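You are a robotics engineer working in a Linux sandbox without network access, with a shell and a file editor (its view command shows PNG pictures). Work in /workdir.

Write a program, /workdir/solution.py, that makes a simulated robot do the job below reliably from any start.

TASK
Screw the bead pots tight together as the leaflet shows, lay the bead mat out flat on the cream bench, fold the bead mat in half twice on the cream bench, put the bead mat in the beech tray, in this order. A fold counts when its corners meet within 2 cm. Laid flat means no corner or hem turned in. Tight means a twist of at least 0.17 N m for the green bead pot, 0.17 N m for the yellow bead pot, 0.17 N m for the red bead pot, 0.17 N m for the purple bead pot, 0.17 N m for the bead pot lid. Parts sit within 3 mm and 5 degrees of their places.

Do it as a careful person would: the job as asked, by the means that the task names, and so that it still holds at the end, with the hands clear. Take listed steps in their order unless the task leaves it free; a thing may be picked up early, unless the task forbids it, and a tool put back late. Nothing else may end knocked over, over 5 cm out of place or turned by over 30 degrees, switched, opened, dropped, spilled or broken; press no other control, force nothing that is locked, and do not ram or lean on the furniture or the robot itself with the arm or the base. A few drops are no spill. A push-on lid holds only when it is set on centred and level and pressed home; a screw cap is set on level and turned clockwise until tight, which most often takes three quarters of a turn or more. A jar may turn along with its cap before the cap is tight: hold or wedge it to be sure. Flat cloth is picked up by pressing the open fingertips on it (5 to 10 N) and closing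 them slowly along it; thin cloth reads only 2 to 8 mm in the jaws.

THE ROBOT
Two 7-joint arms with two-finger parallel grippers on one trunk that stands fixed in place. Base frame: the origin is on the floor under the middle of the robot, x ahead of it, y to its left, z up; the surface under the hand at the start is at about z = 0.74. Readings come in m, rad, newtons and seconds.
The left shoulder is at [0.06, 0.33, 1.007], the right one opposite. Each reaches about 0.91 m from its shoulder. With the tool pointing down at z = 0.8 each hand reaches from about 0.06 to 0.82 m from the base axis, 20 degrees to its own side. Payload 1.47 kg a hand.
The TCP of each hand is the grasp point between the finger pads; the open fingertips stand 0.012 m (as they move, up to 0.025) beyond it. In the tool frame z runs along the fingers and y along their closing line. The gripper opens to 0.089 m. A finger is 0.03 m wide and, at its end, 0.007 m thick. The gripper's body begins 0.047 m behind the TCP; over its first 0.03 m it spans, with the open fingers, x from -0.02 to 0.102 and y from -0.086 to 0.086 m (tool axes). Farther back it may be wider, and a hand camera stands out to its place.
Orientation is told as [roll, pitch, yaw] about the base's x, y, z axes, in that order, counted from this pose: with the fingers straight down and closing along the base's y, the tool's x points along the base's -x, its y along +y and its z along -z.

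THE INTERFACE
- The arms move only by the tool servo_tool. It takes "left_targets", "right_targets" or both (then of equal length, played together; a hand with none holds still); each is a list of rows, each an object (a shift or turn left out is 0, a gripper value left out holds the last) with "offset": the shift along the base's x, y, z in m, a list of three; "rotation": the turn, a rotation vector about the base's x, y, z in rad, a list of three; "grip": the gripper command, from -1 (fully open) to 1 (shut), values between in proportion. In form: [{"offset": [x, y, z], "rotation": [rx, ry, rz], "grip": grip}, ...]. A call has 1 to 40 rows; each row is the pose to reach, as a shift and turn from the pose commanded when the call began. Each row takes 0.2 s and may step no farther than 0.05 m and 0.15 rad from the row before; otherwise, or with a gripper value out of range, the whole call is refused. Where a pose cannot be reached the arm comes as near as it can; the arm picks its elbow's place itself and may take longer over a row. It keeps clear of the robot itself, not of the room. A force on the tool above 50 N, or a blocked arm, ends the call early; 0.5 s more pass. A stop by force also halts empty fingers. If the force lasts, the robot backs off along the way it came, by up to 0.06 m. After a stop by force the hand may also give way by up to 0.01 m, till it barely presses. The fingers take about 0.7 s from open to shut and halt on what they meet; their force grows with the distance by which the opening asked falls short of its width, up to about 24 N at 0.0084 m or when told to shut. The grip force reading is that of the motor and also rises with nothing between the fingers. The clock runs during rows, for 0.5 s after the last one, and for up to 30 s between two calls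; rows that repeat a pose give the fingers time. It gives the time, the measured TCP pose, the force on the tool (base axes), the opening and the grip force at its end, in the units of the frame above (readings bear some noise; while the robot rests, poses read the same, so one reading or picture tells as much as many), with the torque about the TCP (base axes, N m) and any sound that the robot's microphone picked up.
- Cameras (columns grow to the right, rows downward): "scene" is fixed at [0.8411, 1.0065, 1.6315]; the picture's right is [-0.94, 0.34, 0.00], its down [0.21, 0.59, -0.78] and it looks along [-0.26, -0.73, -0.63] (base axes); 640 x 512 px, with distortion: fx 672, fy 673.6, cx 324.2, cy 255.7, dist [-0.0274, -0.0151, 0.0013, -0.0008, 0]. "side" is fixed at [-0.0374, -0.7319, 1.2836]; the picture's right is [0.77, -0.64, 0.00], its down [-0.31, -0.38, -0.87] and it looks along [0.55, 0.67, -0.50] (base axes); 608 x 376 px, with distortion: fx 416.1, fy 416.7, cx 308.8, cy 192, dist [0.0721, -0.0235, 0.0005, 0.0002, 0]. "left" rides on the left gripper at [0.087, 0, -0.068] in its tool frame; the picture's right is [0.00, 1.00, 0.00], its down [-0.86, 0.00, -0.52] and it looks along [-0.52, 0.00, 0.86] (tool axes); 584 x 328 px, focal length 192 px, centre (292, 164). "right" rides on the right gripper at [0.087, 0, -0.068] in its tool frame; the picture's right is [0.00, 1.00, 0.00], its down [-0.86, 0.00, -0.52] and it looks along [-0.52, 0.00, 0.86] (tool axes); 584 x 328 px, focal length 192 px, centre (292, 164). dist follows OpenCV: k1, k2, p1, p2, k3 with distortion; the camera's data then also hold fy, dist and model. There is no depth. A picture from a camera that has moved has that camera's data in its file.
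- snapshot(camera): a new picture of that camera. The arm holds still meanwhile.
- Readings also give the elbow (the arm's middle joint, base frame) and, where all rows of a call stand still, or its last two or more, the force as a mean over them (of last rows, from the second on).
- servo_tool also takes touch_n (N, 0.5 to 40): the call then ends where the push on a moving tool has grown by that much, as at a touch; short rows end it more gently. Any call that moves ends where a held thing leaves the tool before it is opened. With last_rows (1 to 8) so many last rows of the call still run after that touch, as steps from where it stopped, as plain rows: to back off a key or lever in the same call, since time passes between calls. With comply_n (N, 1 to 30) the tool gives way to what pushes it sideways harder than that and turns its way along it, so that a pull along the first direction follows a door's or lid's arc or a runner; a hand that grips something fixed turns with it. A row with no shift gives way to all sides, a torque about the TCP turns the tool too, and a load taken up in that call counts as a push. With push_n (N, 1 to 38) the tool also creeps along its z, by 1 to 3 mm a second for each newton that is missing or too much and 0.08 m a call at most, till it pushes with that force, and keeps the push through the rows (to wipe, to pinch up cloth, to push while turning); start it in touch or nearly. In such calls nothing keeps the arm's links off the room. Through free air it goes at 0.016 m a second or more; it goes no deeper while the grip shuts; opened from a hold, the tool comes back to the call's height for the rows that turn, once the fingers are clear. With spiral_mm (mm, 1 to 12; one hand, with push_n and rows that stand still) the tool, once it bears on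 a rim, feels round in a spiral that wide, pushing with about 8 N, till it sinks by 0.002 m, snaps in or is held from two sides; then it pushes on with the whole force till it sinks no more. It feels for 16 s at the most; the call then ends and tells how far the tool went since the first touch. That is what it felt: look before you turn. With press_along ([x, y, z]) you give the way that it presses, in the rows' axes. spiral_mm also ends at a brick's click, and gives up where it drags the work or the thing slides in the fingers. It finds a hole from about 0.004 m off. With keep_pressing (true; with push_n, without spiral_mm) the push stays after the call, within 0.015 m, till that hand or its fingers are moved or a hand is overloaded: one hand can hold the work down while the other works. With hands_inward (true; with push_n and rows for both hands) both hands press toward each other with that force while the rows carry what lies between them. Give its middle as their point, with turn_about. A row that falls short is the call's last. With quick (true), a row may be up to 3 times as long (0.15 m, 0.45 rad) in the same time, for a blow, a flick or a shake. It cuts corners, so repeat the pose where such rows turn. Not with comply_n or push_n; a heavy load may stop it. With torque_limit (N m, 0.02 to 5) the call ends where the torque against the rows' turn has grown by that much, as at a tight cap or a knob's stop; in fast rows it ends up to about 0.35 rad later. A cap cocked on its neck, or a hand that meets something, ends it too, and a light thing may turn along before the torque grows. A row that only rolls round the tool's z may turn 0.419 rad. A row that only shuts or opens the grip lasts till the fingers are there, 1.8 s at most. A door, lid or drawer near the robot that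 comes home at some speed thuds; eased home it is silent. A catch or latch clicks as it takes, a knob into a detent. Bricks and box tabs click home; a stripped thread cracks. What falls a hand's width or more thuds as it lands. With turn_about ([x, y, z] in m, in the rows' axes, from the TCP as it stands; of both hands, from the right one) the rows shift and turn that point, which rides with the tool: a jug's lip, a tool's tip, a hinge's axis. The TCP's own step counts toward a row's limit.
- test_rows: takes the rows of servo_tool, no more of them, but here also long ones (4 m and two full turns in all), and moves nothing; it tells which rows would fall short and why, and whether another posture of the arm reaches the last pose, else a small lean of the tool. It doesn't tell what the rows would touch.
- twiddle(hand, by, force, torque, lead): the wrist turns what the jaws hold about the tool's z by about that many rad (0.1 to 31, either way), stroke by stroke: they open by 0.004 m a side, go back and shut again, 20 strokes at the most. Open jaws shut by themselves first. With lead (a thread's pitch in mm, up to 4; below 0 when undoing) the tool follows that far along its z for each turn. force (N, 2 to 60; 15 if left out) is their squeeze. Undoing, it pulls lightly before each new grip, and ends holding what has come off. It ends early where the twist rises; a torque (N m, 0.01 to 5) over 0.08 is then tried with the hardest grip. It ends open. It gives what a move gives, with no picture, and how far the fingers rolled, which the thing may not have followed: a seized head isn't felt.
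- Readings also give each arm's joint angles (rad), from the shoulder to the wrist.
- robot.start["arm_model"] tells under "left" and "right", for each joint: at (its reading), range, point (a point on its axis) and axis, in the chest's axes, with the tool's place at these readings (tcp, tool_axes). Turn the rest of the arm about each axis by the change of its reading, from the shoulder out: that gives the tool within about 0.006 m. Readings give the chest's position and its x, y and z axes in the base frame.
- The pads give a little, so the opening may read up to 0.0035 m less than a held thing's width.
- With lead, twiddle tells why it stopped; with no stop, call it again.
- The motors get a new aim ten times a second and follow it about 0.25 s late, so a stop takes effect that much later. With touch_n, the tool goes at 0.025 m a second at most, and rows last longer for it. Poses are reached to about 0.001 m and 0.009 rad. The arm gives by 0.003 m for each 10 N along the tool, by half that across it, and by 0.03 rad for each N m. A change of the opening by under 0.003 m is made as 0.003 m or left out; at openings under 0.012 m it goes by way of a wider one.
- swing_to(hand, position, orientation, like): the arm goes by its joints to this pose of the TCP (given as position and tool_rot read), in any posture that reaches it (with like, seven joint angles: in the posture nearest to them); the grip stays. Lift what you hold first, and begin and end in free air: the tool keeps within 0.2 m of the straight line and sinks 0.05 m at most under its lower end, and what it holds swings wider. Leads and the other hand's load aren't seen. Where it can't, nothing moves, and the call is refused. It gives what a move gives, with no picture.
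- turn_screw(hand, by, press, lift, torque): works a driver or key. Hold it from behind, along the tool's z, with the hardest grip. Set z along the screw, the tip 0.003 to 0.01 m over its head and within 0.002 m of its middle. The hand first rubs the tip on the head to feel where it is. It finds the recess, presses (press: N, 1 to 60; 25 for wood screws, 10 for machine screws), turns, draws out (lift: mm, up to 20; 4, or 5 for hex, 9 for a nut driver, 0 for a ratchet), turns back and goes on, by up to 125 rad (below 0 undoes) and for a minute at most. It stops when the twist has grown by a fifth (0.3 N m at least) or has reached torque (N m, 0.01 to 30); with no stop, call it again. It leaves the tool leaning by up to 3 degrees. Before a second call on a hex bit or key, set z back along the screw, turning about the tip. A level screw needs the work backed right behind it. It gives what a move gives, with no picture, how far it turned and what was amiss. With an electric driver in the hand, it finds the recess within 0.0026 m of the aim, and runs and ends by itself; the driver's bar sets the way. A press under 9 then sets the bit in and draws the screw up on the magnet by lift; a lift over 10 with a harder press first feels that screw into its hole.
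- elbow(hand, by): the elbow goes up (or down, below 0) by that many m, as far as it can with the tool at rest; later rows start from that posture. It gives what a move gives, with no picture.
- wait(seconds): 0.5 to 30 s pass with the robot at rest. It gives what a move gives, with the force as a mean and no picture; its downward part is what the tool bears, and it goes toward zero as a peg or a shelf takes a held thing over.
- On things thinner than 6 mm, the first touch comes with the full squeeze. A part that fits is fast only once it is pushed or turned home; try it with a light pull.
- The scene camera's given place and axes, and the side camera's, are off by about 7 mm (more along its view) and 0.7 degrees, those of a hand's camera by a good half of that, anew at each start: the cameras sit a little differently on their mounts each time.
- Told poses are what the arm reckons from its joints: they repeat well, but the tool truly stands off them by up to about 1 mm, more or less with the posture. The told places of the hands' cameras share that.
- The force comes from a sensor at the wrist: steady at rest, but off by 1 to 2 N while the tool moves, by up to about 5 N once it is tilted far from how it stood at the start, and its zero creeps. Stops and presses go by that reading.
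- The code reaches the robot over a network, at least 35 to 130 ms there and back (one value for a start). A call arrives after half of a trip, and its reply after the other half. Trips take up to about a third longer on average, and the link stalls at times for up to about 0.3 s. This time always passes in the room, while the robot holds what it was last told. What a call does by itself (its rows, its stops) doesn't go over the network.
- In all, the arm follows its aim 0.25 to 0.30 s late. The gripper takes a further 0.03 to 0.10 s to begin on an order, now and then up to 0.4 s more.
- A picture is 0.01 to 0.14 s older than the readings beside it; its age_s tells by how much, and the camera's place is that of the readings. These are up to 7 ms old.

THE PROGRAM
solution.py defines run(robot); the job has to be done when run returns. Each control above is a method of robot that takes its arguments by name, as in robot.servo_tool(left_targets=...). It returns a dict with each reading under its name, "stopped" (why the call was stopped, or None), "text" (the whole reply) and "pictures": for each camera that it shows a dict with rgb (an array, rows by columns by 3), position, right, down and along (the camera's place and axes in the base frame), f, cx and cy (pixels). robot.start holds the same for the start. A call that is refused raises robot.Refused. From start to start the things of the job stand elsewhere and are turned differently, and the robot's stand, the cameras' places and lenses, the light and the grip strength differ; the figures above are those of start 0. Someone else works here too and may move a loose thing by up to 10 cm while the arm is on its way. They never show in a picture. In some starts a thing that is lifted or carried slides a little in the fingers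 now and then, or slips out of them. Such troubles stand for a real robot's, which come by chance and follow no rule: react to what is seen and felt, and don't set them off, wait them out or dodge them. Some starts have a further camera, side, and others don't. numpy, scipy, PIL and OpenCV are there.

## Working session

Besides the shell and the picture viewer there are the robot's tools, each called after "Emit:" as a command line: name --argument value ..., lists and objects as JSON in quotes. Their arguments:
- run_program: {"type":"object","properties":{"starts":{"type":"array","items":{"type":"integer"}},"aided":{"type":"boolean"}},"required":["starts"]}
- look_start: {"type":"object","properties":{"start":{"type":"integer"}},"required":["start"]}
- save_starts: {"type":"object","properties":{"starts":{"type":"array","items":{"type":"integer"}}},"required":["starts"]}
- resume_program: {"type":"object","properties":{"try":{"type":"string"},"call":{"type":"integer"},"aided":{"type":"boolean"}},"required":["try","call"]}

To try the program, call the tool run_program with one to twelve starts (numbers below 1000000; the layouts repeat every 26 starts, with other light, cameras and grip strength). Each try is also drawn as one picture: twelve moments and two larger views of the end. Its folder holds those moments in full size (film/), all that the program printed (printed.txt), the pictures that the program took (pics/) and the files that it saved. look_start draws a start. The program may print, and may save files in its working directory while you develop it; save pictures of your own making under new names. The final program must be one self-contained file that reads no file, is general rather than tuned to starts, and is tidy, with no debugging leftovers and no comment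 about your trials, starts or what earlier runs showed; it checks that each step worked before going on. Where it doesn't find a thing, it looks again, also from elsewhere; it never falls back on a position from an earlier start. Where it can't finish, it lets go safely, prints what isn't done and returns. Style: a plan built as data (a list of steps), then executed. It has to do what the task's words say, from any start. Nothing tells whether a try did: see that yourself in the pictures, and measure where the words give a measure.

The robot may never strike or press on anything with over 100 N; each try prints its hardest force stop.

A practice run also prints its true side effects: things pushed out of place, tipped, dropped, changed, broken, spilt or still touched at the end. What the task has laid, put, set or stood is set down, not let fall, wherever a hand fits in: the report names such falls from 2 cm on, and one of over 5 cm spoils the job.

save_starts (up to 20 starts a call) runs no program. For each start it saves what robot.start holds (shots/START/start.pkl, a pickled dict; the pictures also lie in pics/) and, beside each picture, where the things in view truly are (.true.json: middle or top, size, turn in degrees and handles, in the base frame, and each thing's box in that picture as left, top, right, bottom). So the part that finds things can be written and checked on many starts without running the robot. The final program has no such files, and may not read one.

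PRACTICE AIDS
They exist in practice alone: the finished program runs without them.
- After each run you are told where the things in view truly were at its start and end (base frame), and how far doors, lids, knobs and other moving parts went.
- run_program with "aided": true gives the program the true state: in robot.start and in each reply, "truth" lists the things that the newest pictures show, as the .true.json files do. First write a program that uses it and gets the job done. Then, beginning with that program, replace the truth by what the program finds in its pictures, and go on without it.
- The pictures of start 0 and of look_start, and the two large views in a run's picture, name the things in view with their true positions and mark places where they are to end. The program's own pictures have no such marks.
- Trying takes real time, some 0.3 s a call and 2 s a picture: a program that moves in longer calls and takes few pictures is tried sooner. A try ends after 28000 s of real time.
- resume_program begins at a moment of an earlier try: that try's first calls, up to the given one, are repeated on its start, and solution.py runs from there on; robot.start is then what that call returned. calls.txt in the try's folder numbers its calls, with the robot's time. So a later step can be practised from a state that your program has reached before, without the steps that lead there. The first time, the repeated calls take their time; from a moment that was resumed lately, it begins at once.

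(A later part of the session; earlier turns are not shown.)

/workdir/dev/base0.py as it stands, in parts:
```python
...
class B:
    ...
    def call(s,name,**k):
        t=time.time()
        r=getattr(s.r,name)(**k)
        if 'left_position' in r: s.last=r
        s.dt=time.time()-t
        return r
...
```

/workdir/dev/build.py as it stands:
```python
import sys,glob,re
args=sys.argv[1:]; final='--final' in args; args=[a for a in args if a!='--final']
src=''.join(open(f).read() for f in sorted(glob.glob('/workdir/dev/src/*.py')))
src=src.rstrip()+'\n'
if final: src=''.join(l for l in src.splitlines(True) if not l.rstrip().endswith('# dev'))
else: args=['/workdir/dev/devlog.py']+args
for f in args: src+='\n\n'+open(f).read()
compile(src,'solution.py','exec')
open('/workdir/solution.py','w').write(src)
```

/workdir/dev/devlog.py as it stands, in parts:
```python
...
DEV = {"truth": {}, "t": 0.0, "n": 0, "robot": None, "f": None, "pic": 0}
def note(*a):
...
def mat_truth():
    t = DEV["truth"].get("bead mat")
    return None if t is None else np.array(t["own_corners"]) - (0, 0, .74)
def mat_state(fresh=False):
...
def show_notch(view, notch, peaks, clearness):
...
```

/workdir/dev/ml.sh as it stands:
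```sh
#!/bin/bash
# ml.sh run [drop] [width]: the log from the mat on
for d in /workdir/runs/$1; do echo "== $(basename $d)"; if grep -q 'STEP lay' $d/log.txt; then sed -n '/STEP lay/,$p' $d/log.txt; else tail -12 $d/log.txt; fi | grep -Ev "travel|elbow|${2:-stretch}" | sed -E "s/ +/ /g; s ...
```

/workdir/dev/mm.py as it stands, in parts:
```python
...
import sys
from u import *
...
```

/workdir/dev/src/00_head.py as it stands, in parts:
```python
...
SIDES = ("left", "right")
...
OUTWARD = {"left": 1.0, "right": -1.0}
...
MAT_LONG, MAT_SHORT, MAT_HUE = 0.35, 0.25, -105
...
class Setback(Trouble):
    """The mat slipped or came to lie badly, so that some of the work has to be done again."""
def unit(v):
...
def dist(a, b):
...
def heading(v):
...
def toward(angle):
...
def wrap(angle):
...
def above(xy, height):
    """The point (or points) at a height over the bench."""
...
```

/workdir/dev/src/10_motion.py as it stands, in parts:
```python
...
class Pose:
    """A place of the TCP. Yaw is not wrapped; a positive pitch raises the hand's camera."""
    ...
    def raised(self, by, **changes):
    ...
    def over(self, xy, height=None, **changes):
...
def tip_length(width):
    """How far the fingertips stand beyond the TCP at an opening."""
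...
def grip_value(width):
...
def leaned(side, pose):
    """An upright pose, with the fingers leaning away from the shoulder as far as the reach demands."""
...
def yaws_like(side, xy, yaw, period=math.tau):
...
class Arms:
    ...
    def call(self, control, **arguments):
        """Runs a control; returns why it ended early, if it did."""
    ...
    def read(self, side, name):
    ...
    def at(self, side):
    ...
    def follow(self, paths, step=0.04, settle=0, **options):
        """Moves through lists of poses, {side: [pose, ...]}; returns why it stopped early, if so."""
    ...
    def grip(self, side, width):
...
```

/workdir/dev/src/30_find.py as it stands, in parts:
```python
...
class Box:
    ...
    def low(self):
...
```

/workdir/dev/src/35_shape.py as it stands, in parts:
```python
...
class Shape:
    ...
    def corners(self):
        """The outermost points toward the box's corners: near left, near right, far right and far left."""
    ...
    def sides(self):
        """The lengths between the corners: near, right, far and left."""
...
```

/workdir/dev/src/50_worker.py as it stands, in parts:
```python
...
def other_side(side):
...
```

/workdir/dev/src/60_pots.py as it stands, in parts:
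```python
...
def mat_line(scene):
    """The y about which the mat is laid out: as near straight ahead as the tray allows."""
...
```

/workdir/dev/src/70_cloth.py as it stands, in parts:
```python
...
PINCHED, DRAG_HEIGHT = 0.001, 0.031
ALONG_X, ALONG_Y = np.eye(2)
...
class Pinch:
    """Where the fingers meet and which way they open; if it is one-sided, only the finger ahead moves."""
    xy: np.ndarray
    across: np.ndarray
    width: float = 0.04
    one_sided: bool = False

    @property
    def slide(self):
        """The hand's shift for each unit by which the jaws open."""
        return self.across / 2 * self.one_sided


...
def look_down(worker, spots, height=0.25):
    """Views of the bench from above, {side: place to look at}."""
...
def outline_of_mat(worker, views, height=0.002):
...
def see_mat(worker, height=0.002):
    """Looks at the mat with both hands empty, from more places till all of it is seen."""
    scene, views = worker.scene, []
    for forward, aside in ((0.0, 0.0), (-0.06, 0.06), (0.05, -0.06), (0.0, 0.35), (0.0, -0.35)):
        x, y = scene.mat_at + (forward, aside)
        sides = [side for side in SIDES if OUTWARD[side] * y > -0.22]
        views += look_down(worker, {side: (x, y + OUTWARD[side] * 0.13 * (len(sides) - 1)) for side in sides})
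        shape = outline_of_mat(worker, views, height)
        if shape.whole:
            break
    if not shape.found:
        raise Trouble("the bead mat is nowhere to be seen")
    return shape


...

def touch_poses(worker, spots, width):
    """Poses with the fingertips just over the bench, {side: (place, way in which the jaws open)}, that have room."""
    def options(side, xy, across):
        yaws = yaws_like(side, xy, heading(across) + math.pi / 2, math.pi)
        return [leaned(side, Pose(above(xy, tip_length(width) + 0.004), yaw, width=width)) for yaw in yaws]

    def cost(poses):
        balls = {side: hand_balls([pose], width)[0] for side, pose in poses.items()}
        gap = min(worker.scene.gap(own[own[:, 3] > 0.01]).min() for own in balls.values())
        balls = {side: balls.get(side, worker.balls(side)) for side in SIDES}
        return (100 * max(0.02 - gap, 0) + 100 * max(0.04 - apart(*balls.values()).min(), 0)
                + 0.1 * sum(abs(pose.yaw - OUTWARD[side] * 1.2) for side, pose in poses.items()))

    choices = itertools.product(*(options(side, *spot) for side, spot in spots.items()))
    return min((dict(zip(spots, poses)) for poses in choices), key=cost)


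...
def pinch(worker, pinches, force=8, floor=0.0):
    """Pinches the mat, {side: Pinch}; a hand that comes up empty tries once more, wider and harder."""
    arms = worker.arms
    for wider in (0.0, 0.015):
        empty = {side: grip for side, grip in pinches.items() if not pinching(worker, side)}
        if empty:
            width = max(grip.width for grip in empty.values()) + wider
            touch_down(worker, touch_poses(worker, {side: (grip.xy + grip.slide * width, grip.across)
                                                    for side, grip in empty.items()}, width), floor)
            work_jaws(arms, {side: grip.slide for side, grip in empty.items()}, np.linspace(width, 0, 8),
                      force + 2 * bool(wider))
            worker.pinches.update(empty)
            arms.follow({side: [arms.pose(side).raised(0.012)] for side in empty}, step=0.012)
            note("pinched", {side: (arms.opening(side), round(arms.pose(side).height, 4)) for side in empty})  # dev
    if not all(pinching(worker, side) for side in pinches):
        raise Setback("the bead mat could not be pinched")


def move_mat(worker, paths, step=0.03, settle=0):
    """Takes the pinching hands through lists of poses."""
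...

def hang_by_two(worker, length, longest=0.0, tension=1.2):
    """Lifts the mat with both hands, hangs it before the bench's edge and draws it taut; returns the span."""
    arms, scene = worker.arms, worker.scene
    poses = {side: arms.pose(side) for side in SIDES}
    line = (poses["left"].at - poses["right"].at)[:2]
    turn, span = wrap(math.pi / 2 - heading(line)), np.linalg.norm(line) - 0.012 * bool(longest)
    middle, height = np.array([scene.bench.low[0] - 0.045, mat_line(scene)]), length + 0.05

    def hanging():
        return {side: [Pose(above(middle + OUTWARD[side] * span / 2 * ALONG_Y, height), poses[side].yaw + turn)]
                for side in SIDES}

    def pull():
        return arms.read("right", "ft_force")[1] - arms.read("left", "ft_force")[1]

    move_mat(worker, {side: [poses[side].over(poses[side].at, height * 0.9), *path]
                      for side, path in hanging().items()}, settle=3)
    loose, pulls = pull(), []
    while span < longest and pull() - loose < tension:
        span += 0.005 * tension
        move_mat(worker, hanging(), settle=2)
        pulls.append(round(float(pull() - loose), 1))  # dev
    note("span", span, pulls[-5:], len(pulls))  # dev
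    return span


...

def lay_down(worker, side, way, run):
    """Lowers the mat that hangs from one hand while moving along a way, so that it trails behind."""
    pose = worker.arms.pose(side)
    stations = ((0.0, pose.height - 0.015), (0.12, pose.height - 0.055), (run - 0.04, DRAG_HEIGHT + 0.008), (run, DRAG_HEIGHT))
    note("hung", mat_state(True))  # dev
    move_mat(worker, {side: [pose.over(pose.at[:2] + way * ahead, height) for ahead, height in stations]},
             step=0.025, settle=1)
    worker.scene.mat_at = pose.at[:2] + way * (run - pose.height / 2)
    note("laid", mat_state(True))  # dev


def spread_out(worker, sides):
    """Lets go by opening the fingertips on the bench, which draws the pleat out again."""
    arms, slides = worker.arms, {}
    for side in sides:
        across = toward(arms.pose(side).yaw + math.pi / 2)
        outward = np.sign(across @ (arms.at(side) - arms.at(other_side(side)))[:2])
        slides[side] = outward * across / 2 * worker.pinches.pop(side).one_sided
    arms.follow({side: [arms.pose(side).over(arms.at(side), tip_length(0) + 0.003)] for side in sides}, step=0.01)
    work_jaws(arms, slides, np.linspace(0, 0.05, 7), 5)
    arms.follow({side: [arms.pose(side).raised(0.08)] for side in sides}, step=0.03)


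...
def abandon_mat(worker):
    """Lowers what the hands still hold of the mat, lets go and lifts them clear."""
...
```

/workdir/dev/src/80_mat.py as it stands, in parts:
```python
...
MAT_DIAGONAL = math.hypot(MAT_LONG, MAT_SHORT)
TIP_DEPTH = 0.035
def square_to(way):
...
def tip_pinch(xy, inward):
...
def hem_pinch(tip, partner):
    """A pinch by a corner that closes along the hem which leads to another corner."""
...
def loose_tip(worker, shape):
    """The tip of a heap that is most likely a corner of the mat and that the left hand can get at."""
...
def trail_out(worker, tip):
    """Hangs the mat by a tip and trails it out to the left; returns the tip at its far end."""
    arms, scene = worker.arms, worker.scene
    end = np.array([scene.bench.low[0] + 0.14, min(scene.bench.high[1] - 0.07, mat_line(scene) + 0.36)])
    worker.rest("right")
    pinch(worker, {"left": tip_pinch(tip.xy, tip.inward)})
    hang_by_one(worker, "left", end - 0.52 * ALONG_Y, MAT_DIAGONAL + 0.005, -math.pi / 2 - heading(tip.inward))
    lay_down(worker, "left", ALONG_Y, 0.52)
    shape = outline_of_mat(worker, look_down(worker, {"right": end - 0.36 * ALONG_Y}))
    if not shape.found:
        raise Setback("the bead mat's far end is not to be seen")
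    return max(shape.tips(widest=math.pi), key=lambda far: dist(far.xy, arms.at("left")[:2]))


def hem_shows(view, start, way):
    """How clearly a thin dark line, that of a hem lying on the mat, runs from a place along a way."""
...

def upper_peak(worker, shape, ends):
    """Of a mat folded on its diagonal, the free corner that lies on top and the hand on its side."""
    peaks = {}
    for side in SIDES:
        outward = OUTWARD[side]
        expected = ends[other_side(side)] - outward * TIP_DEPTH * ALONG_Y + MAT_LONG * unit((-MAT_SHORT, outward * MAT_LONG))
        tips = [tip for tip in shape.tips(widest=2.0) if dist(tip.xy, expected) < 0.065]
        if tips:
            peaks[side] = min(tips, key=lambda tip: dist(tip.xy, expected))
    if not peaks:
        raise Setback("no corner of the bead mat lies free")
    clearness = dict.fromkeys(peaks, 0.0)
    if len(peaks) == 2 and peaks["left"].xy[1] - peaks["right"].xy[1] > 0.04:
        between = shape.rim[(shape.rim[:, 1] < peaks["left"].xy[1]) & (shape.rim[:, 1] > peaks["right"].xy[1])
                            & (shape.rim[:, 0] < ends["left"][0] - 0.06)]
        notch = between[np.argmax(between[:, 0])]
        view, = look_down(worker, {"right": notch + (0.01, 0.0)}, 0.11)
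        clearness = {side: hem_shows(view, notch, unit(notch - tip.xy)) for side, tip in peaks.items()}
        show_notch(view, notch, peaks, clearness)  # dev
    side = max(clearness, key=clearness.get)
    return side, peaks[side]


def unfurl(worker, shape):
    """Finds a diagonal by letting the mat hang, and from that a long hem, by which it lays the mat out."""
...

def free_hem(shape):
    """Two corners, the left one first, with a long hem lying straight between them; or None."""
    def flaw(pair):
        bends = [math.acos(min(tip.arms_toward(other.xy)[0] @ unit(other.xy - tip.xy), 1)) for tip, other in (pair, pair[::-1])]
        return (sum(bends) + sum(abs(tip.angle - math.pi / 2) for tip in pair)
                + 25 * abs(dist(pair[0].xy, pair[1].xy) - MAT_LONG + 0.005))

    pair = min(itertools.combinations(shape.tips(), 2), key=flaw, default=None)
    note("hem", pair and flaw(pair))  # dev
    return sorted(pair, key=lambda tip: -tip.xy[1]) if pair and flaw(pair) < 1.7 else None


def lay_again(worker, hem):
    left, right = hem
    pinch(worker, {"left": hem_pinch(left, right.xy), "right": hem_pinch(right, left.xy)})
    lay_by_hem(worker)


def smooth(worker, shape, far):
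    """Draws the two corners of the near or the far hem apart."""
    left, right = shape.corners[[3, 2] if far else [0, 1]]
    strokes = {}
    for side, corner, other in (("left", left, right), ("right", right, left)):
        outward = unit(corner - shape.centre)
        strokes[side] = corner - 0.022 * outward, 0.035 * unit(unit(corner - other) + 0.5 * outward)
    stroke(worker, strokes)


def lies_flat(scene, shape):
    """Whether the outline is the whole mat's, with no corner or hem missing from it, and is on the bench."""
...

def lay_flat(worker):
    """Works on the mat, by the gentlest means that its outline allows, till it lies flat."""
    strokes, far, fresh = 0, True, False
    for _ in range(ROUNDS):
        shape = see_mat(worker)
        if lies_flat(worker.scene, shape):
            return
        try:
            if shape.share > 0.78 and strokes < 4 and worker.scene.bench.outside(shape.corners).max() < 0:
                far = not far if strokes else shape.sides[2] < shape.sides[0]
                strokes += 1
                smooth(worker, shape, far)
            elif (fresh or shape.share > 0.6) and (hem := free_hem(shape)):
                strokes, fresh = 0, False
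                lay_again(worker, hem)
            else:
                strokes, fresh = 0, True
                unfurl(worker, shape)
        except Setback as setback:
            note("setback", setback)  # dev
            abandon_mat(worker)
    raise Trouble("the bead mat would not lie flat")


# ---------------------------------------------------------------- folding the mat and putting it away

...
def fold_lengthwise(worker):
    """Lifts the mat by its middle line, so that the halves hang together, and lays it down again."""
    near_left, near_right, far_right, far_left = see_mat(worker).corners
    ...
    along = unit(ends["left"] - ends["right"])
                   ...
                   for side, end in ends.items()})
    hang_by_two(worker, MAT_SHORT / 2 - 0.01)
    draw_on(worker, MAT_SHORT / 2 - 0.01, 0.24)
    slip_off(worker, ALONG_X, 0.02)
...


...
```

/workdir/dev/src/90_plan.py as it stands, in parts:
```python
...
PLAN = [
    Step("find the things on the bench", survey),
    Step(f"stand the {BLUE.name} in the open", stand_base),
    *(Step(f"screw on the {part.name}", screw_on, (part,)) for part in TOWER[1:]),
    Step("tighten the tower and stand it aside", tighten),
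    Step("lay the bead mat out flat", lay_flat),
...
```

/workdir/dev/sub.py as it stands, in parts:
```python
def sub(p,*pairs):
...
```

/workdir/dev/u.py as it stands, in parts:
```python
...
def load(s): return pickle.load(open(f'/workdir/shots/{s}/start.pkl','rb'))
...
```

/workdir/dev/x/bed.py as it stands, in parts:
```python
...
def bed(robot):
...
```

```bash
cd /workdir/dev; ./ml.sh '041_start[136]' 'pinched|flat\?|hem None' 170 | cut -c1-170 | head -120; rm -f /workdir/view/s.png; python3 mm.py 8 0.55 041_start1:60 041_start3:60
```

```text
== 041_start1
50 STEP lay
50 FOLD2 (0.06,16)
50 STEP lay the out flat
56 mat area 0.266 True open 0.28 top 53 [117,73,111,74,178,48] [[559,247,1],[541,131,1],[497,84,37],[529,149,44]]
64 hung open 0.12 top 446 [111,126,143,130,241,70] [[524,-136,393],[510,-175,290],[508,-217,167],[574,-168,263]]
66 laid open 0.31 top 42 [167,176,174,143,309,76] [[513,394,2],[512,227,1],[499,85,1],[587,237,1]]
69 mat area 0.328 True open 0.31 top 42 [167,176,173,143,309,76] [[514,394,2],[512,227,1],[499,85,1],[587,237,1]]
69 kite 0.2752 1.6588
84 span 0.3192 [0.2,0.3,0.9,1.6,3.0] 9
85 hung open 0.17 top 266 [320,237,222,196,379,106] [[326,193,229],[328,-86,73],[361,-184,240],[356,11,106]]
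87 laid open 0.46 top 38 [324,196,188,223,381,181] [[650,193,1],[487,-87,1],[687,-186,10],[643,5,1]]
94 mat area 0.443 False open 0.47 top 36 [317,210,180,222,388,184] [[650,193,1],[482,-76,1],[669,-195,2],[643,13,1]]
109 span 0.2908 [-0.3,-0.2,0.1,0.3,1.8] 9
110 hung open 0.19 top 290 [323,313,163,181,381,340] [[308,161,256],[337,-160,243],[364,-163,64],[333,147,96]]
112 laid open 0.66 top 36 [323,348,91,159,368,343] [[649,164,1],[690,-156,4],[534,-186,2],[558,161,1]]
120 mat area 0.691 True open 0.68 top 27 [338,346,120,155,384,352] [[663,165,25],[690,-172,13],[537,-197,3],[547,149,1]]
120 hem 0.8056
132 span 0.2531 [0.3,0.2,0.7,1.0,5.6] 5
133 hung open 0.26 top 280 [343,278,165,167,357,344] [[351,183,89],[359,-160,83],[321,-137,244],[325,141,246]]
135 laid open 0.71 top 26 [356,290,132,131,359,335] [[543,194,5],[531,-162,6],[661,-145,3],[666,145,2]]
143 mat area 0.735 True open 0.74 top 16 [356,351,129,132,387,366] [[545,195,3],[532,-161,6],[663,-174,2],[673,177,4]]
143 hem 0.6725
156 span 0.2765 [0.0,-0.3,0.4,0.0,5.6] 7
157 hung open 0.26 top 281 [340,292,194,168,356,370] [[343,165,76],[312,-174,78],[305,-146,244],[304,145,265]]
159 laid open 0.68 top 26 [357,301,129,136,353,354] [[517,172,2],[515,-185,8],[648,-156,12],[643,145,10]]
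167 mat area 0.719 True open 0.72 top 24 [355,339,130,133,373,369] [[517,172,1],[513,-183,7],[646,-178,5],[646,161,4]]
167 hem 0.2694
180 span 0.2773 [0.1,0.2,-0.1,0.7,7.0] 7
181 hung open 0.18 top 283 [344,295,157,228,380,361] [[339,202,103],[340,-137,43],[308,-138,269],[326,156,253]]
183 laid open 0.7 top 30 [355,296,133,173,365,349] [[546,212,1],[477,-136,8],[650,-138,17],[667,157,3]]
191 mat area 0.758 True open 0.76 top 41 [355,325,127,186,387,356] [[532,223,1],[474,-127,7],[657,-142,37],[652,181,3]]
191 hem 0.8558
204 span 0.2751 [0.3,0.1,0.0,0.4,4.8] 6
205 hung open 0.24 top 274 [298,329,200,188,360,377] [[316,141,256],[328,-157,254],[383,-162,74],[393,167,73]]
207 laid open 0.71 top 21 [300,355,138,134,346,361] [[656,142,2],[666,-158,4],[534,-182,5],[522,173,1]]
216 mat area 0.732 True open 0.74 top 19 [347,356,137,128,376,376] [[662,175,7],[661,-172,6],[533,-178,6],[525,178,1]]
216 hem 0.0976
229 span 0.2778 [-0.1,-0.1,0.2,0.5,3.3] 6
230 hung open 0.22 top 276 [347,287,178,175,367,357] [[380,167,64],[377,-180,80],[321,-148,243],[331,139,233]]
232 laid open 0.73 top 23 [354,297,147,133,356,350] [[522,171,2],[531,-183,4],[661,-157,3],[666,140,5]]
240 mat area 0.766 True open 0.76 top 21 [355,333,144,135,384,358] [[523,170,3],[531,-185,4],[666,-186,1],[665,147,3]]
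240 hem 0.5999
253 span 0.2748 [0.0,0.4,-0.1,0.0,3.2] 7
254 hung open 0.23 top 281 [321,281,109,225,349,318] [[275,195,181],[308,-92,42],[296,-144,261],[314,136,264]]
256 laid open 0.71 top 29 [351,274,124,176,360,323] [[558,215,7],[459,-122,4],[634,-137,17],[654,136,11]]
264 mat area 0.769 True open 0.77 top 25 [351,340,121,198,404,350] [[535,220,4],[463,-124,4],[656,-165,25],[647,174,3]]
264 hem 0.6983
273 span 0.2529 [0.4,0.7,3.6] 3
274 hung open 0.23 top 277 [280,333,179,201,358,361] [[319,136,245],[324,-144,250],[405,-162,67],[387,170,83]]
276 laid open 0.66 top 22 [290,351,132,144,346,349] [[659,143,2],[663,-147,6],[522,-175,1],[531,176,1]]
284 mat area 0.704 True open 0.7 top 22 [345,353,130,152,374,379] [[663,172,3],[673,-173,1],[521,-174,1],[533,179,1]]
284 hem 0.4935
293 span 0.252 [-0.3,-0.3,2.8] 3
294 hung open 0.25 top 277 [344,275,177,173,366,342] [[368,182,80],[378,-162,83],[321,-141,245],[320,134,244]]
296 laid open 0.7 top 23 [354,292,135,133,363,333] [[534,190,1],[531,-164,7],[663,-149,3],[660,143,4]]
304 mat area 0.751 True open 0.75 top 16 [353,342,126,133,386,355] [[537,179,1],[547,-174,6],[680,-180,1],[662,162,3]]
304 hem 0.381
313 span 0.2499 [0.2,1.2] 2
314 hung open 0.26 top 277 [280,346,182,178,371,348] [[320,140,249],[326,-140,248],[389,-187,88],[379,159,78]]
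316 laid open 0.6 top 25 [288,342,129,74,331,325] [[660,143,4],[664,-145,5],[601,-183,1],[531,152,1]]
324 mat area 0.604 True open 0.62 top 25 [349,344,129,58,359,355] [[671,162,3],[656,-187,8],[599,-190,1],[543,149,1]]
324 hem 0.4819
338 span 0.2832 [0.4,0.7,0.5,1.1,3.2] 8
339 hung open 0.17 top 268 [324,321,155,87,314,369] [[380,141,82],[388,-182,105],[357,-156,182],[332,161,228]]
341 laid open 0.62 top 27 [354,298,118,69,314,355] [[546,148,1],[576,-205,6],[625,-156,2],[664,139,4]]
344 ution.py",line 1966,in run
 try: MAIN(DEV["robot"])
 ~~~~^^^^^^^^^^^^^^
 File "solution.py",line 2067,in MAIN
 note("STEP",step.words); step.action(w,*step.arguments)
 ~~~~~~~~~~~^^^^^^^^^^^^^^^^^^^^
 File "solution.py",line 1834,in lay_flat
 raise Trouble("the would not lie flat")
<run_path>.Trouble: the would not lie flat

346 END B[719,435,16]/0 top[0,0]/0 cpu 11.1262
== 041_start3
56 STEP lay
56 FOLD2 (0.035,12)
56 STEP lay the out flat
61 mat area 0.278 True open 0.28 top 46 [103,86,146,82,179,56] [[543,172,1],[522,71,1],[475,9,27],[555,26,1]]
68 hung open 0.12 top 450 [122,145,118,119,236,84] [[515,-137,390],[482,-201,291],[498,-255,186],[560,-170,286]]
70 laid open 0.34 top 44 [161,194,163,163,323,67] [[508,396,8],[490,236,1],[451,78,1],[557,241,1]]
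73 mat area 0.344 True open 0.34 top 44 [161,194,162,163,323,67] [[509,396,9],[490,236,1],[451,78,1],[557,241,1]]
73 kite 0.2786 1.4631
83 span 0.2817 [0.1,0.4,0.6,1.8,5.8] 5
84 hung open 0.15 top 268 [202,290,181,235,359,70] [[306,178,231],[337,23,106],[339,-179,227],[379,78,99]]
86 laid open 0.33 top 40 [183,298,138,236,360,67] [[638,181,8],[540,27,10],[656,-178,1],[532,93,1]]
94 mat area 0.409 True open 0.4 top 39 [174,307,108,238,360,79] [[634,177,2],[537,33,8],[636,-183,9],[548,111,1]]
94 hem 1.0329
109 span 0.2902 [-0.0,0.3,0.2,0.5,0.4] 9
110 hung open 0.23 top 282 [299,298,194,205,335,150] [[329,165,249],[344,-79,76],[321,-170,258],[370,68,86]]
112 laid open 0.47 top 36 [299,261,167,160,337,155] [[668,167,1],[521,-93,8],[661,-170,6],[539,61,1]]
120 mat area 0.512 True open 0.51 top 36 [320,288,185,188,376,155] [[678,186,4],[522,-93,8],[683,-190,1],[542,61,1]]
127 hung open 0.09 top 436 [254,230,123,110,343,139] [[533,-129,412],[565,-177,165],[558,-263,97],[579,-163,303]]
129 laid open 0.35 top 33 [276,251,161,159,410,121] [[532,396,21],[504,122,1],[594,-9,10],[543,237,1]]
132 mat area 0.356 True open 0.35 top 33 [275,251,160,159,409,121] [[532,395,21],[504,122,1],[594,-9,10],[543,237,1]]
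132 kite 0.362 1.0708
141 span 0.3553 [0.8,0.5,1.6,2.3] 4
142 hung open 0.14 top 262 [331,336,178,251,432,161] [[354,221,249],[339,-54,66],[345,-211,262],[358,95,123]]
144 laid open 0.48 top 33 [336,324,169,237,432,170] [[680,221,20],[492,-57,4],[670,-211,33],[569,95,1]]
150 mat area 0.494 False open 0.51 top 32 [332,317,166,252,424,167] [[679,222,20],[480,-43,4],[676,-202,9],[571,97,1]]
158 span 0.2443 [0.2,0.3,2.8] 3
159 hung open 0.22 top 286 [297,308,138,183,397,276] [[326,166,274],[319,-129,244],[360,-173,71],[359,126,146]]
161 laid open 0.59 top 40 [307,298,105,136,381,254] [[666,166,21],[659,-140,2],[532,-190,1],[584,103,1]]
169 mat area 0.614 True open 0.62 top 34 [341,300,98,128,382,285] [[646,163,14],[660,-178,6],[534,-202,1],[577,95,1]]
169 hem 1.1433
180 span 0.2675 [0.0,0.1,0.1,0.5,2.2] 5
181 hung open 0.21 top 282 [315,333,176,138,380,330] [[345,164,261],[318,-150,272],[272,-192,149],[365,122,91]]
183 laid open 0.69 top 29 [308,352,170,140,379,348] [[687,157,22],[657,-150,18],[522,-183,1],[519,169,1]]
191 mat area 0.728 True open 0.73 top 18 [352,351,144,124,393,357] [[664,184,3],[643,-167,4],[520,-182,1],[521,169,1]]
191 hem 0.7276
203 span 0.2721 [0.0,0.8,0.5,0.3,4.9] 6
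204 hung open 0.24 top 277 [347,287,169,197,367,361] [[352,180,83],[385,-165,77],[317,-140,260],[317,147,245]]
206 laid open 0.72 top 24 [356,298,129,135,361,342] [[538,199,3],[524,-157,2],[658,-141,6],[660,157,2]]
214 mat area 0.759 True open 0.75 top 26 [356,346,122,143,388,361] [[545,206,4],[525,-149,2],[667,-162,18],[665,184,3]]
214 hem 0.2313
226 span 0.2782 [0.1,0.4,0.5,0.4,5.2] 6
227 hung open 0.21 top 273 [310,303,177,206,360,360] [[320,155,249],[328,-155,257],[441,-142,85],[384,156,84]]
```

View /workdir/view/s.png

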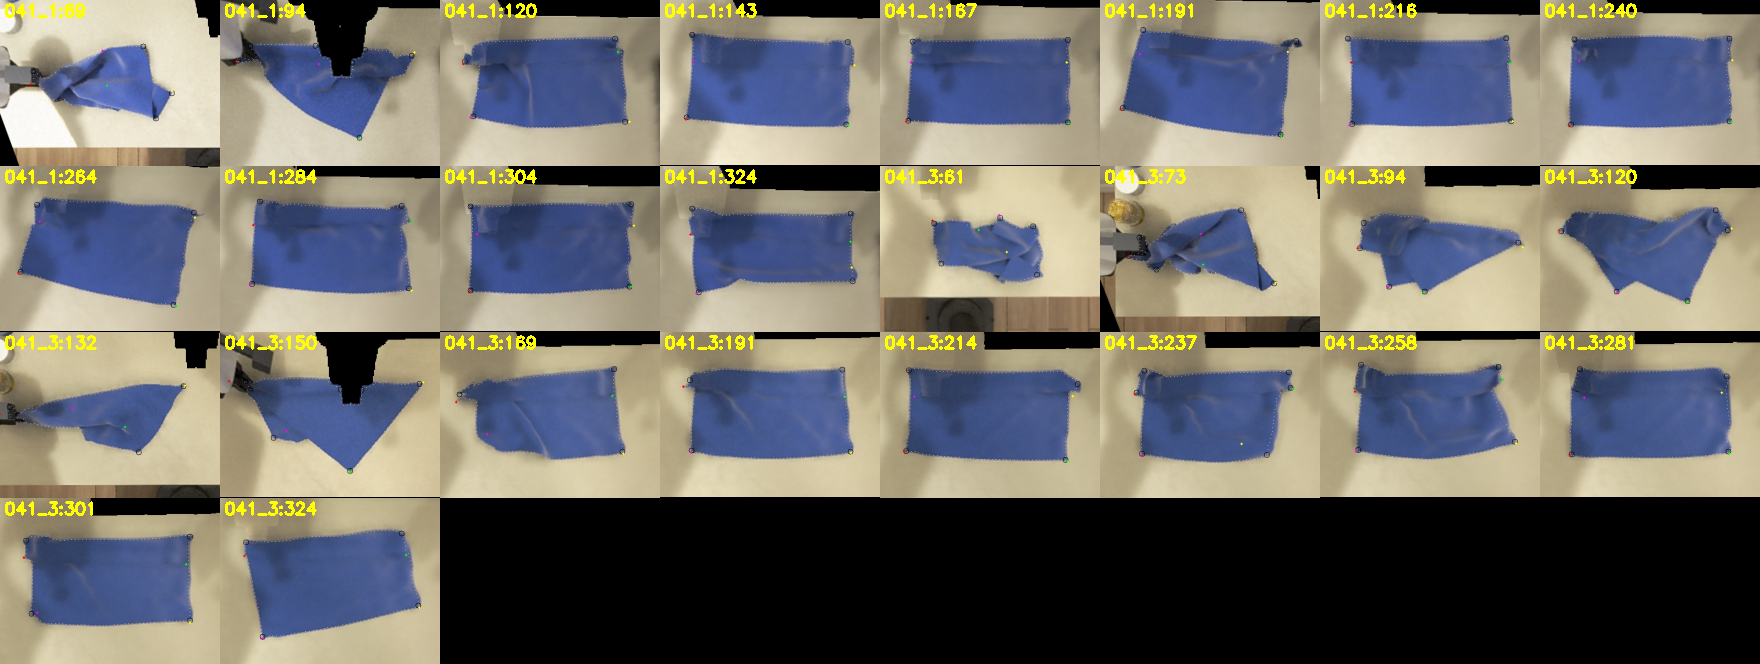

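```bash
cd /workdir/dev; grep -n "def mat_line" -A8 src/*.py; grep -n "def parking\|def tighten" -A32 src/60_pots.py | head -90; cat sub.py; ls /workdir/runs/032_start15 | head -20
```

```text
src/60_pots.py:346:def mat_line(scene):
src/60_pots.py-347-    """The y about which the mat is laid out: as near straight ahead as the tray allows."""
src/60_pots.py-348-    return max(0.0, scene.tray.corners[:, 1].max() + 0.23)
src/60_pots.py-349-
src/60_pots.py-350-
266:def tightening_place(scene, near):
267-    grid = Grid(scene.bench.low + 0.07, scene.bench.high - 0.07, 0.02)
268-    places = grid.points.reshape(-1, 2)
269-    places = places[(spare_reach("left", above(places, 0.22)) > 0.03) & (places[:, 0] > 0.34) & (places[:, 1] < 0.42)]
270-
271-    def cost(xy):
272-        poses = holder_poses(xy)
273-        balls = np.concatenate([hand_balls(poses, FULL_OPENING).reshape(-1, 4), [(*above(xy, 0.02), 0.04)],
274-                                [(*above(xy, 0.2), 0.11)]])
275-        gap = min(scene.gap(balls, BLUE).min(), scene.mat_gap(balls).min())
276-        return (100 * max(0.02 - gap, 0) + 9 * (not reaches("right", *poses)) + dist(xy, near)
277-                + 2 * dist(xy, (0.47, 0.02)))
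278-
279-    return min(places, key=cost)
280-
281-
282:def tighten(worker):
283-    """One hand holds the lowest pot while the other twists the lid, which tightens every joint between them."""
284-    arms, scene = worker.arms, worker.scene
285-    for _ in range(5):
286-        if "left" not in hands_for(scene.places[BLUE]):
287-            shift(worker, BLUE, np.array([0.45, 0.1]))
288-        place = tightening_place(scene, scene.places[BLUE])
289-        square = yaws_like("left", place, HOLDER.yaw)[-1]
290-        if not pick(worker, BLUE, lambda: grasps(worker, BLUE, ["left"], liked=lambda hand: square + 0.9)):
291-            continue
292-        hang = worker.hang["left"]
293-        waiting, holding = holder_poses(place)
294-        if carry(worker, "left", BLUE, Pose(above(place, hang + 0.008), square + 0.9)):
295-            worker.travel("right", waiting.raised(0.1))
296-            arms.go("right", waiting, step=0.025)
297-            arms.go("left", Pose(above(place, hang + HOLDER.height - 0.006), square + 0.9), step=0.012, settle=1)
298-            tight = holds(worker, "left") and twist_held(worker, holding, square)
299-            arms.go("right", waiting, step=0.02)
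300-            if holds(worker, "left"):
301-                arms.go("left", arms.pose("left").over(place, hang + 0.012), step=0.012)
302-            worker.rest("right")
303-            if holds(worker, "left"):
304-                put_down(worker, "left", BLUE, parking_place(scene) if tight else place)
305-            else:
306-                worker.hang["left"] = 0.0
307-                worker.search(BLUE)
308-            if tight:
309-                return
310-    raise Trouble("the tower could not be tightened")
311-
312-
313-def twist_held(worker, holding, square):
314-    """Closes the right hand on the lifted tower and twists with the left; returns whether the twist was reached."""
--
336:def parking_place(scene):
337-    """Where the finished tower is farthest from the work on the mat."""
338-    points, near, line = scene.grid.points, scene.bench.low[0], mat_line(scene)
339-    work = [Box(np.array([near + 0.18, line - 0.2]), np.array([0.40, 0.84])),
340-            Box(np.array([near + 0.1, line + 0.2]), np.array([0.26, 0.44]))]
341-    score = (np.min([np.minimum(box.outside(points), 0.22) for box in work] + [scene.from_mat], axis=0)
342-             + 3 * np.minimum(scene.room(points, BLUE), 0.06) - ~upright_reach("left", points))
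343-    return scene.grid.best(score)[0]
344-
345-
346-def mat_line(scene):
347-    """The y about which the mat is laid out: as near straight ahead as the tray allows."""
348-    return max(0.0, scene.tray.corners[:, 1].max() + 0.23)
349-
350-
def sub(p,*pairs):
    p='/workdir/dev/src/'+p; s=open(p).read()
    for a,b in pairs:
        assert s.count(a)==1,(p,a,s.count(a))
        s=s.replace(a,b)
    open(p,'w').write(s)
def between(p,a,b,new):
    p='/workdir/dev/src/'+p; s=open(p).read(); i=s.index(a); j=s.index(b,i) if b else len(s)
    open(p,'w').write(s[:i]+new+s[j:])
calls.txt
film
film.png
log.txt
m301.png
m313.png
m328.png
m345.png
m354.png
m367.png
m383.png
m399.png
m420.png
m441.png
m451.png
m461.png
m471.png
m481.png
m500.png
m510.png
```

```bash
cd /workdir/dev; cat > /tmp/e.py <<'E'
import sys; sys.path.insert(0,'/workdir/dev')
from sub import *
between('70_cloth.py','def hang_by_two(','def lay_down(','''def hands_line(arms):
    """The middle between the hands, the heading from the right one to the left one, and their distance."""
    left, right = (arms.at(side)[:2] for side in SIDES)
    return (left + right) / 2, math.pi / 2 + wrap(heading(left - right) - math.pi / 2), dist(left, right)


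def swing(worker, stations, span=None, step=0.03, settle=0):
    """Takes both pinching hands through stations: (x and y of their middle, heading of their line, height)."""
    poses = {side: worker.arms.pose(side) for side in SIDES}
    middle, angle, now = hands_line(worker.arms)
    stations = np.array([(*middle, angle, poses["left"].height), *stations])
    stations = np.concatenate([np.linspace(a, b, 2 + int(abs(b[2] - a[2]) / 0.3))[1:] for a, b in zip(stations, stations[1:])])
    move_mat(worker, {side: [Pose(above((x, y) + OUTWARD[side] * (span or now) / 2 * toward(turned), height),
                                  pose.yaw + turned - angle) for x, y, turned, height in stations]
                      for side, pose in poses.items()}, step, settle)


def hang_by_two(worker, xy, height, longest=0.0, tension=1.2):
    """Lifts the mat with both hands, hangs it over a place and draws it taut; returns the span."""
    arms = worker.arms
    middle, angle, span = hands_line(arms)
    hanging = (*xy, math.pi / 2, height)

    def pull():
        return arms.read("right", "ft_force")[1] - arms.read("left", "ft_force")[1]

    span -= 0.012 * bool(longest)
    swing(worker, [(*middle, angle, height * 0.9), hanging], span, settle=3)
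    loose, pulls = pull(), []
    while span < longest and pull() - loose < tension:
        span += 0.005 * tension
        swing(worker, [hanging], span, settle=2)
        pulls.append(round(float(pull() - loose), 1))  # dev
    note("span", span, pulls[-5:], len(pulls), mat_state(True))  # dev
    return span


def before_edge(scene, aside=0.0):
    """Where the mat hangs free in front of the bench."""
    return np.array([scene.bench.low[0] - 0.045, mat_line(scene) + aside])


def draw_on(worker, length, depth):
    """Draws the hanging mat over the bench's edge, which wipes its lower hem back, and so far onto the bench."""
    edge, y = worker.scene.bench.low[0], hands_line(worker.arms)[0][1]
    stations = ((-0.045, length - 0.025), (length - 0.06, DRAG_HEIGHT + 0.012), (depth, DRAG_HEIGHT))
    swing(worker, [(edge + ahead, y, math.pi / 2, height) for ahead, height in stations], step=0.022, settle=1)
    worker.scene.mat_at = np.array([edge + depth - length / 2, y])
    note("laid", mat_state(True))  # dev


def draw_round(worker, length, turn):
    """Draws the hanging mat over the bench's edge and on in a quarter turn, to the left if the turn is positive."""
    edge, y = worker.scene.bench.low[0], hands_line(worker.arms)[0][1]
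    stations = ((-0.045, 0.0, 0.0, length - 0.025), (0.15, 0.0, 0.0, 0.075), (0.21, 0.0, 0.0, 0.075), (0.21, 0.07, 0.5, 0.075),
                (0.165, 0.15, 1.0, 0.055), (0.165, 0.22, 1.0, DRAG_HEIGHT))
    swing(worker, [(edge + ahead, y + turn * aside, (1 + turn * turned) * math.pi / 2, height)
                   for ahead, aside, turned, height in stations], step=0.022, settle=1)
    worker.scene.mat_at = np.array([edge + 0.165, y + turn * (0.22 - length / 2)])
    note("laid", mat_state(True))  # dev


def draw_back(worker, length):
    """Lowers the mat that hangs over the back of the bench while drawing it toward the edge."""
    edge, (x, y) = worker.scene.bench.low[0], hands_line(worker.arms)[0]
    stations = ((x, length + 0.012), (x - 0.09, length - 0.025), (edge + 0.055, DRAG_HEIGHT + 0.012), (edge + 0.03, DRAG_HEIGHT))
    swing(worker, [(ahead, y, math.pi / 2, height) for ahead, height in stations], step=0.022, settle=1)
    worker.scene.mat_at = np.array([edge + 0.03 + length / 2, y])
    note("laid", mat_state(True))  # dev


def let_go(worker, sides):
    """Opens the fingers where they are and lifts them clear."""
    arms = worker.arms
    arms.call("servo_tool", **{f"{side}_targets": [{"grip": grip_value(0.035)}] for side in sides})
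    arms.follow({side: [arms.pose(side).raised(0.07)] for side in sides}, step=0.03)
    for side in sides:
        del worker.pinches[side]


''')
sub('70_cloth.py',('''    one_sided: bool = False
''','''    one_sided: bool = False
    yaw: float = None
'''),
('def touch_poses(worker, spots, width):','def touch_poses(worker, spots, width, liked=()):'),
('''                + 0.1 * sum(abs(pose.yaw - OUTWARD[side] * 1.2) for side, pose in poses.items()))''',
'''                + 0.1 * sum(abs(pose.yaw - dict(liked).get(side, OUTWARD[side] * 1.2)) for side, pose in poses.items()))'''),
('''                                                    for side, grip in empty.items()}, width), floor)''',
'''                                                    for side, grip in empty.items()}, width,
                                           {side: grip.yaw for side, grip in empty.items() if grip.yaw is not None}), floor)'''),
('''    arms.follow({side: [arms.pose(side).over(arms.at(side), tip_length(0) + 0.003)] for side in sides}, step=0.01)''',
'''    arms.follow({side: [leaned(side, arms.pose(side).over(arms.at(side), tip_length(0) + 0.003))] for side in sides}, step=0.01)'''))
sub('70_cloth.py',('[leaned(side, arms.pose(side).over(arms.at(side), tip_length(0) + 0.003))]','[arms.pose(side).over(arms.at(side), tip_length(0) + 0.003)]'))
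between('80_mat.py','def upper_peak(','def free_hem(','''def upper_peak(worker, shape, ends):
    """Of a mat folded on its diagonal, the free corner that lies on top and the side on which it lies."""
    along, peaks = unit(ends["left"] - ends["right"]), {}
    for side in SIDES:
        way = OUTWARD[side] * along
        expected = ends[other_side(side)] - TIP_DEPTH * way + MAT_LONG * unit(MAT_SHORT * square_to(along) + MAT_LONG * way)
        tips = [tip for tip in shape.tips(widest=2.0) if dist(tip.xy, expected) < 0.065]
        if tips:
            peaks[side] = min(tips, key=lambda tip: dist(tip.xy, expected))
    if not peaks:
        raise Setback("no corner of the bead mat lies free")
    clearness = dict.fromkeys(peaks, 0.0)
    if len(peaks) == 2 and (peaks["left"].xy - peaks["right"].xy) @ along > 0.04:
        depth = (shape.rim - ends["left"]) @ square_to(along)
        between = ((shape.rim - peaks["left"].xy) @ along < 0) & ((shape.rim - peaks["right"].xy) @ along > 0) & (depth > 0.06)
        notch = shape.rim[between][np.argmin(depth[between])]
        view, = look_down(worker, {"right" if "left" in worker.pinches else "left": notch - 0.01 * square_to(along)}, 0.11)
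        clearness = {side: hem_shows(view, notch, unit(notch - tip.xy)) for side, tip in peaks.items()}
        show_notch(view, notch, peaks, clearness)  # dev
    side = max(clearness, key=clearness.get)
    return side, peaks[side]


''')
sub('80_mat.py',('''    pinch(worker, {"left": tip_pinch(tip.xy, tip.inward)})
''','''    yaw = yaws_like("left", tip.xy, heading(tip.inward) + math.pi)
    pinch(worker, {"left": replace(tip_pinch(tip.xy, tip.inward), yaw=yaw[0] if yaw else None)})
'''),
('''    hang_by_two(worker, MAT_SHORT / 2 - 0.01)
''','''    hang_by_two(worker, before_edge(worker.scene), MAT_SHORT / 2 + 0.04)
'''))
between('80_mat.py','def lay_again(','def smooth(','')
between('80_mat.py','def lay_flat(','# ---------------------------------------------------------------- folding','def lay_flat(worker):\n    pass\n\n\n')
E
python3 /tmp/e.py
cat > x/b2.py <<'E'
HEM = MAT_SHORT - 0.015
def diagonal(w, shape, aside=0.0):
    a = w.arms
    tip = trail_out(w, loose_tip(w, shape))
    pinch(w, {"right": tip_pinch(tip.xy, unit(tip.inward + unit(a.at("left")[:2] - tip.xy)))})
    return hang_by_two(w, before_edge(w.scene, aside), 0.26, MAT_DIAGONAL - 2 * TIP_DEPTH - 0.008, 2.0)
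def far_lay(w):
    hang_by_two(w, before_edge(w.scene), HEM + 0.05, MAT_LONG - 0.06); draw_on(w, HEM, 0.295); spread_out(w, SIDES)
def flip(w):
    hang_by_two(w, before_edge(w.scene), HEM + 0.05, MAT_LONG - 0.06)
    edge, y = w.scene.bench.low[0], mat_line(w.scene)
    swing(w, [(edge + x, y, math.pi / 2, h) for x, h in ((-.045, HEM - .025), (.15, .07), (.2, .055))], step=.022, settle=1)
    w.scene.mat_at = np.array([edge + .14, y]); let_go(w, SIDES)
def near_lay(w):
    hang_by_two(w, (w.scene.bench.low[0] + .31, mat_line(w.scene)), HEM + 0.05, MAT_LONG - 0.06); draw_back(w, HEM); spread_out(w, SIDES)
def take(w, left, right):
    pinch(w, {"left": hem_pinch(left, right.xy), "right": hem_pinch(right, left.xy)})
def unfurl1(w, shape):
    a = w.arms
    span = diagonal(w, shape); draw_on(w, .21, .28)
    if span < .31: spread_out(w, SIDES); return
    ends = {side: a.at(side)[:2] for side in SIDES}
    spread_out(w, ["right"])
    shape = outline_of_mat(w, look_down(w, {"right": w.scene.mat_at - (0.04, 0.02)}))
    side, peak = upper_peak(w, shape, ends)
    if side == "left":
        pinch(w, {"right": Pinch(ends["right"], ALONG_X, 0.044)}); spread_out(w, ["left"])
        shape = outline_of_mat(w, look_down(w, {"left": peak.xy}))
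        peak = min(shape.tips(widest=math.pi), key=lambda tip: dist(tip.xy, peak.xy))
    pinch(w, {side: hem_pinch(peak, ends[other_side(side)])})
    flip(w)
def unfurl2(w, shape):
    a = w.arms
    span = diagonal(w, shape, .1)
    if span < .31: draw_on(w, .21, .28); spread_out(w, SIDES); return
    draw_round(w, .21, -1)
    ends = {side: a.at(side)[:2] for side in SIDES}
    let_go(w, ["right"]); spread_out(w, ["left"])
    shape = see_mat(w)
    side, peak = upper_peak(w, shape, ends)
    if side == "left": raise Setback("left peak on top")
    end = min(shape.tips(widest=math.pi), key=lambda tip: dist(tip.xy, ends["left"]))
    take(w, peak, end); far_lay(w)
def long_side(shape, far):
    tips = shape.tips(widest=math.pi)
    pair = [min(tips, key=lambda t: dist(t.xy, c)) for c in shape.corners[[3, 2] if far else [0, 1]]]
    return pair if abs(dist(pair[0].xy, pair[1].xy) - MAT_LONG) < .045 else None
def flatten(w, V):
    strokes, far, fresh = 0, True, False
    for _ in range(8):
        shape = see_mat(w)
        if lies_flat(w.scene, shape): return True
        try:
            if shape.share > 0.86 and strokes < 2:
                far = not far if strokes else shape.sides[2] < shape.sides[0]
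                strokes += 1; note("ACT smooth", far); smooth(w, shape, far)
            elif shape.share > 0.6 and (hem := long_side(shape, V == 2)):
                strokes = 0; note("ACT again"); take(w, *hem); (far_lay if V == 2 else near_lay)(w)
            else:
                strokes = 0; note("ACT unfurl"); (unfurl2 if V == 2 else unfurl1)(w, shape)
        except Setback as setback:
            note("setback", setback); abandon_mat(w)
def MAIN(robot):
    global FOLD2
    w = bed(robot)
    k = int(abs(DEV["truth"]["bead mat"]["own_corners"][0][1]) * 1000) if False else int(abs(round(robot.start["left_position"][0] * 1e4)))
    FOLD2 = [(.04, 8), (.04, 16), (.06, 16)][k // 2 % 3]; V = VARIANT or 1 + k % 2; note("V", V, "FOLD2", FOLD2)
    if flatten(w, V):
        for step in PLAN[[s.action for s in PLAN].index(lay_flat) + 1:]:
            note("STEP", step.words); step.action(w, *step.arguments)
VARIANT = 0
E
python3 build.py x/lib.py x/bed.py x/b2.py; python3 -c "
import pickle
for s in range(26):
    r=pickle.load(open(f'/workdir/shots/{s}/start.pkl','rb')); k=int(abs(round(r['left_position'][0]*1e4))); print(s,(1+k%2,k//2%3),end='; ')
"
```

```text
0 (1, 0); 1 (2, 0); 2 (1, 1); 3 (2, 2); 4 (1, 1); 5 (1, 2); 6 (1, 0); 7 (2, 1); 8 (2, 1); 9 (2, 1); 10 (1, 0); 11 (2, 2); 12 (2, 1); 13 (1, 2); 14 (2, 2); 15 (1, 2); 16 (2, 0); 17 (2, 0); 18 (2, 2); 19 (2, 0); 20 (1, 1); 21 (1, 0); 22 (2, 1); 23 (1, 1); 24 (1, 0); 25 (1, 1); 
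```

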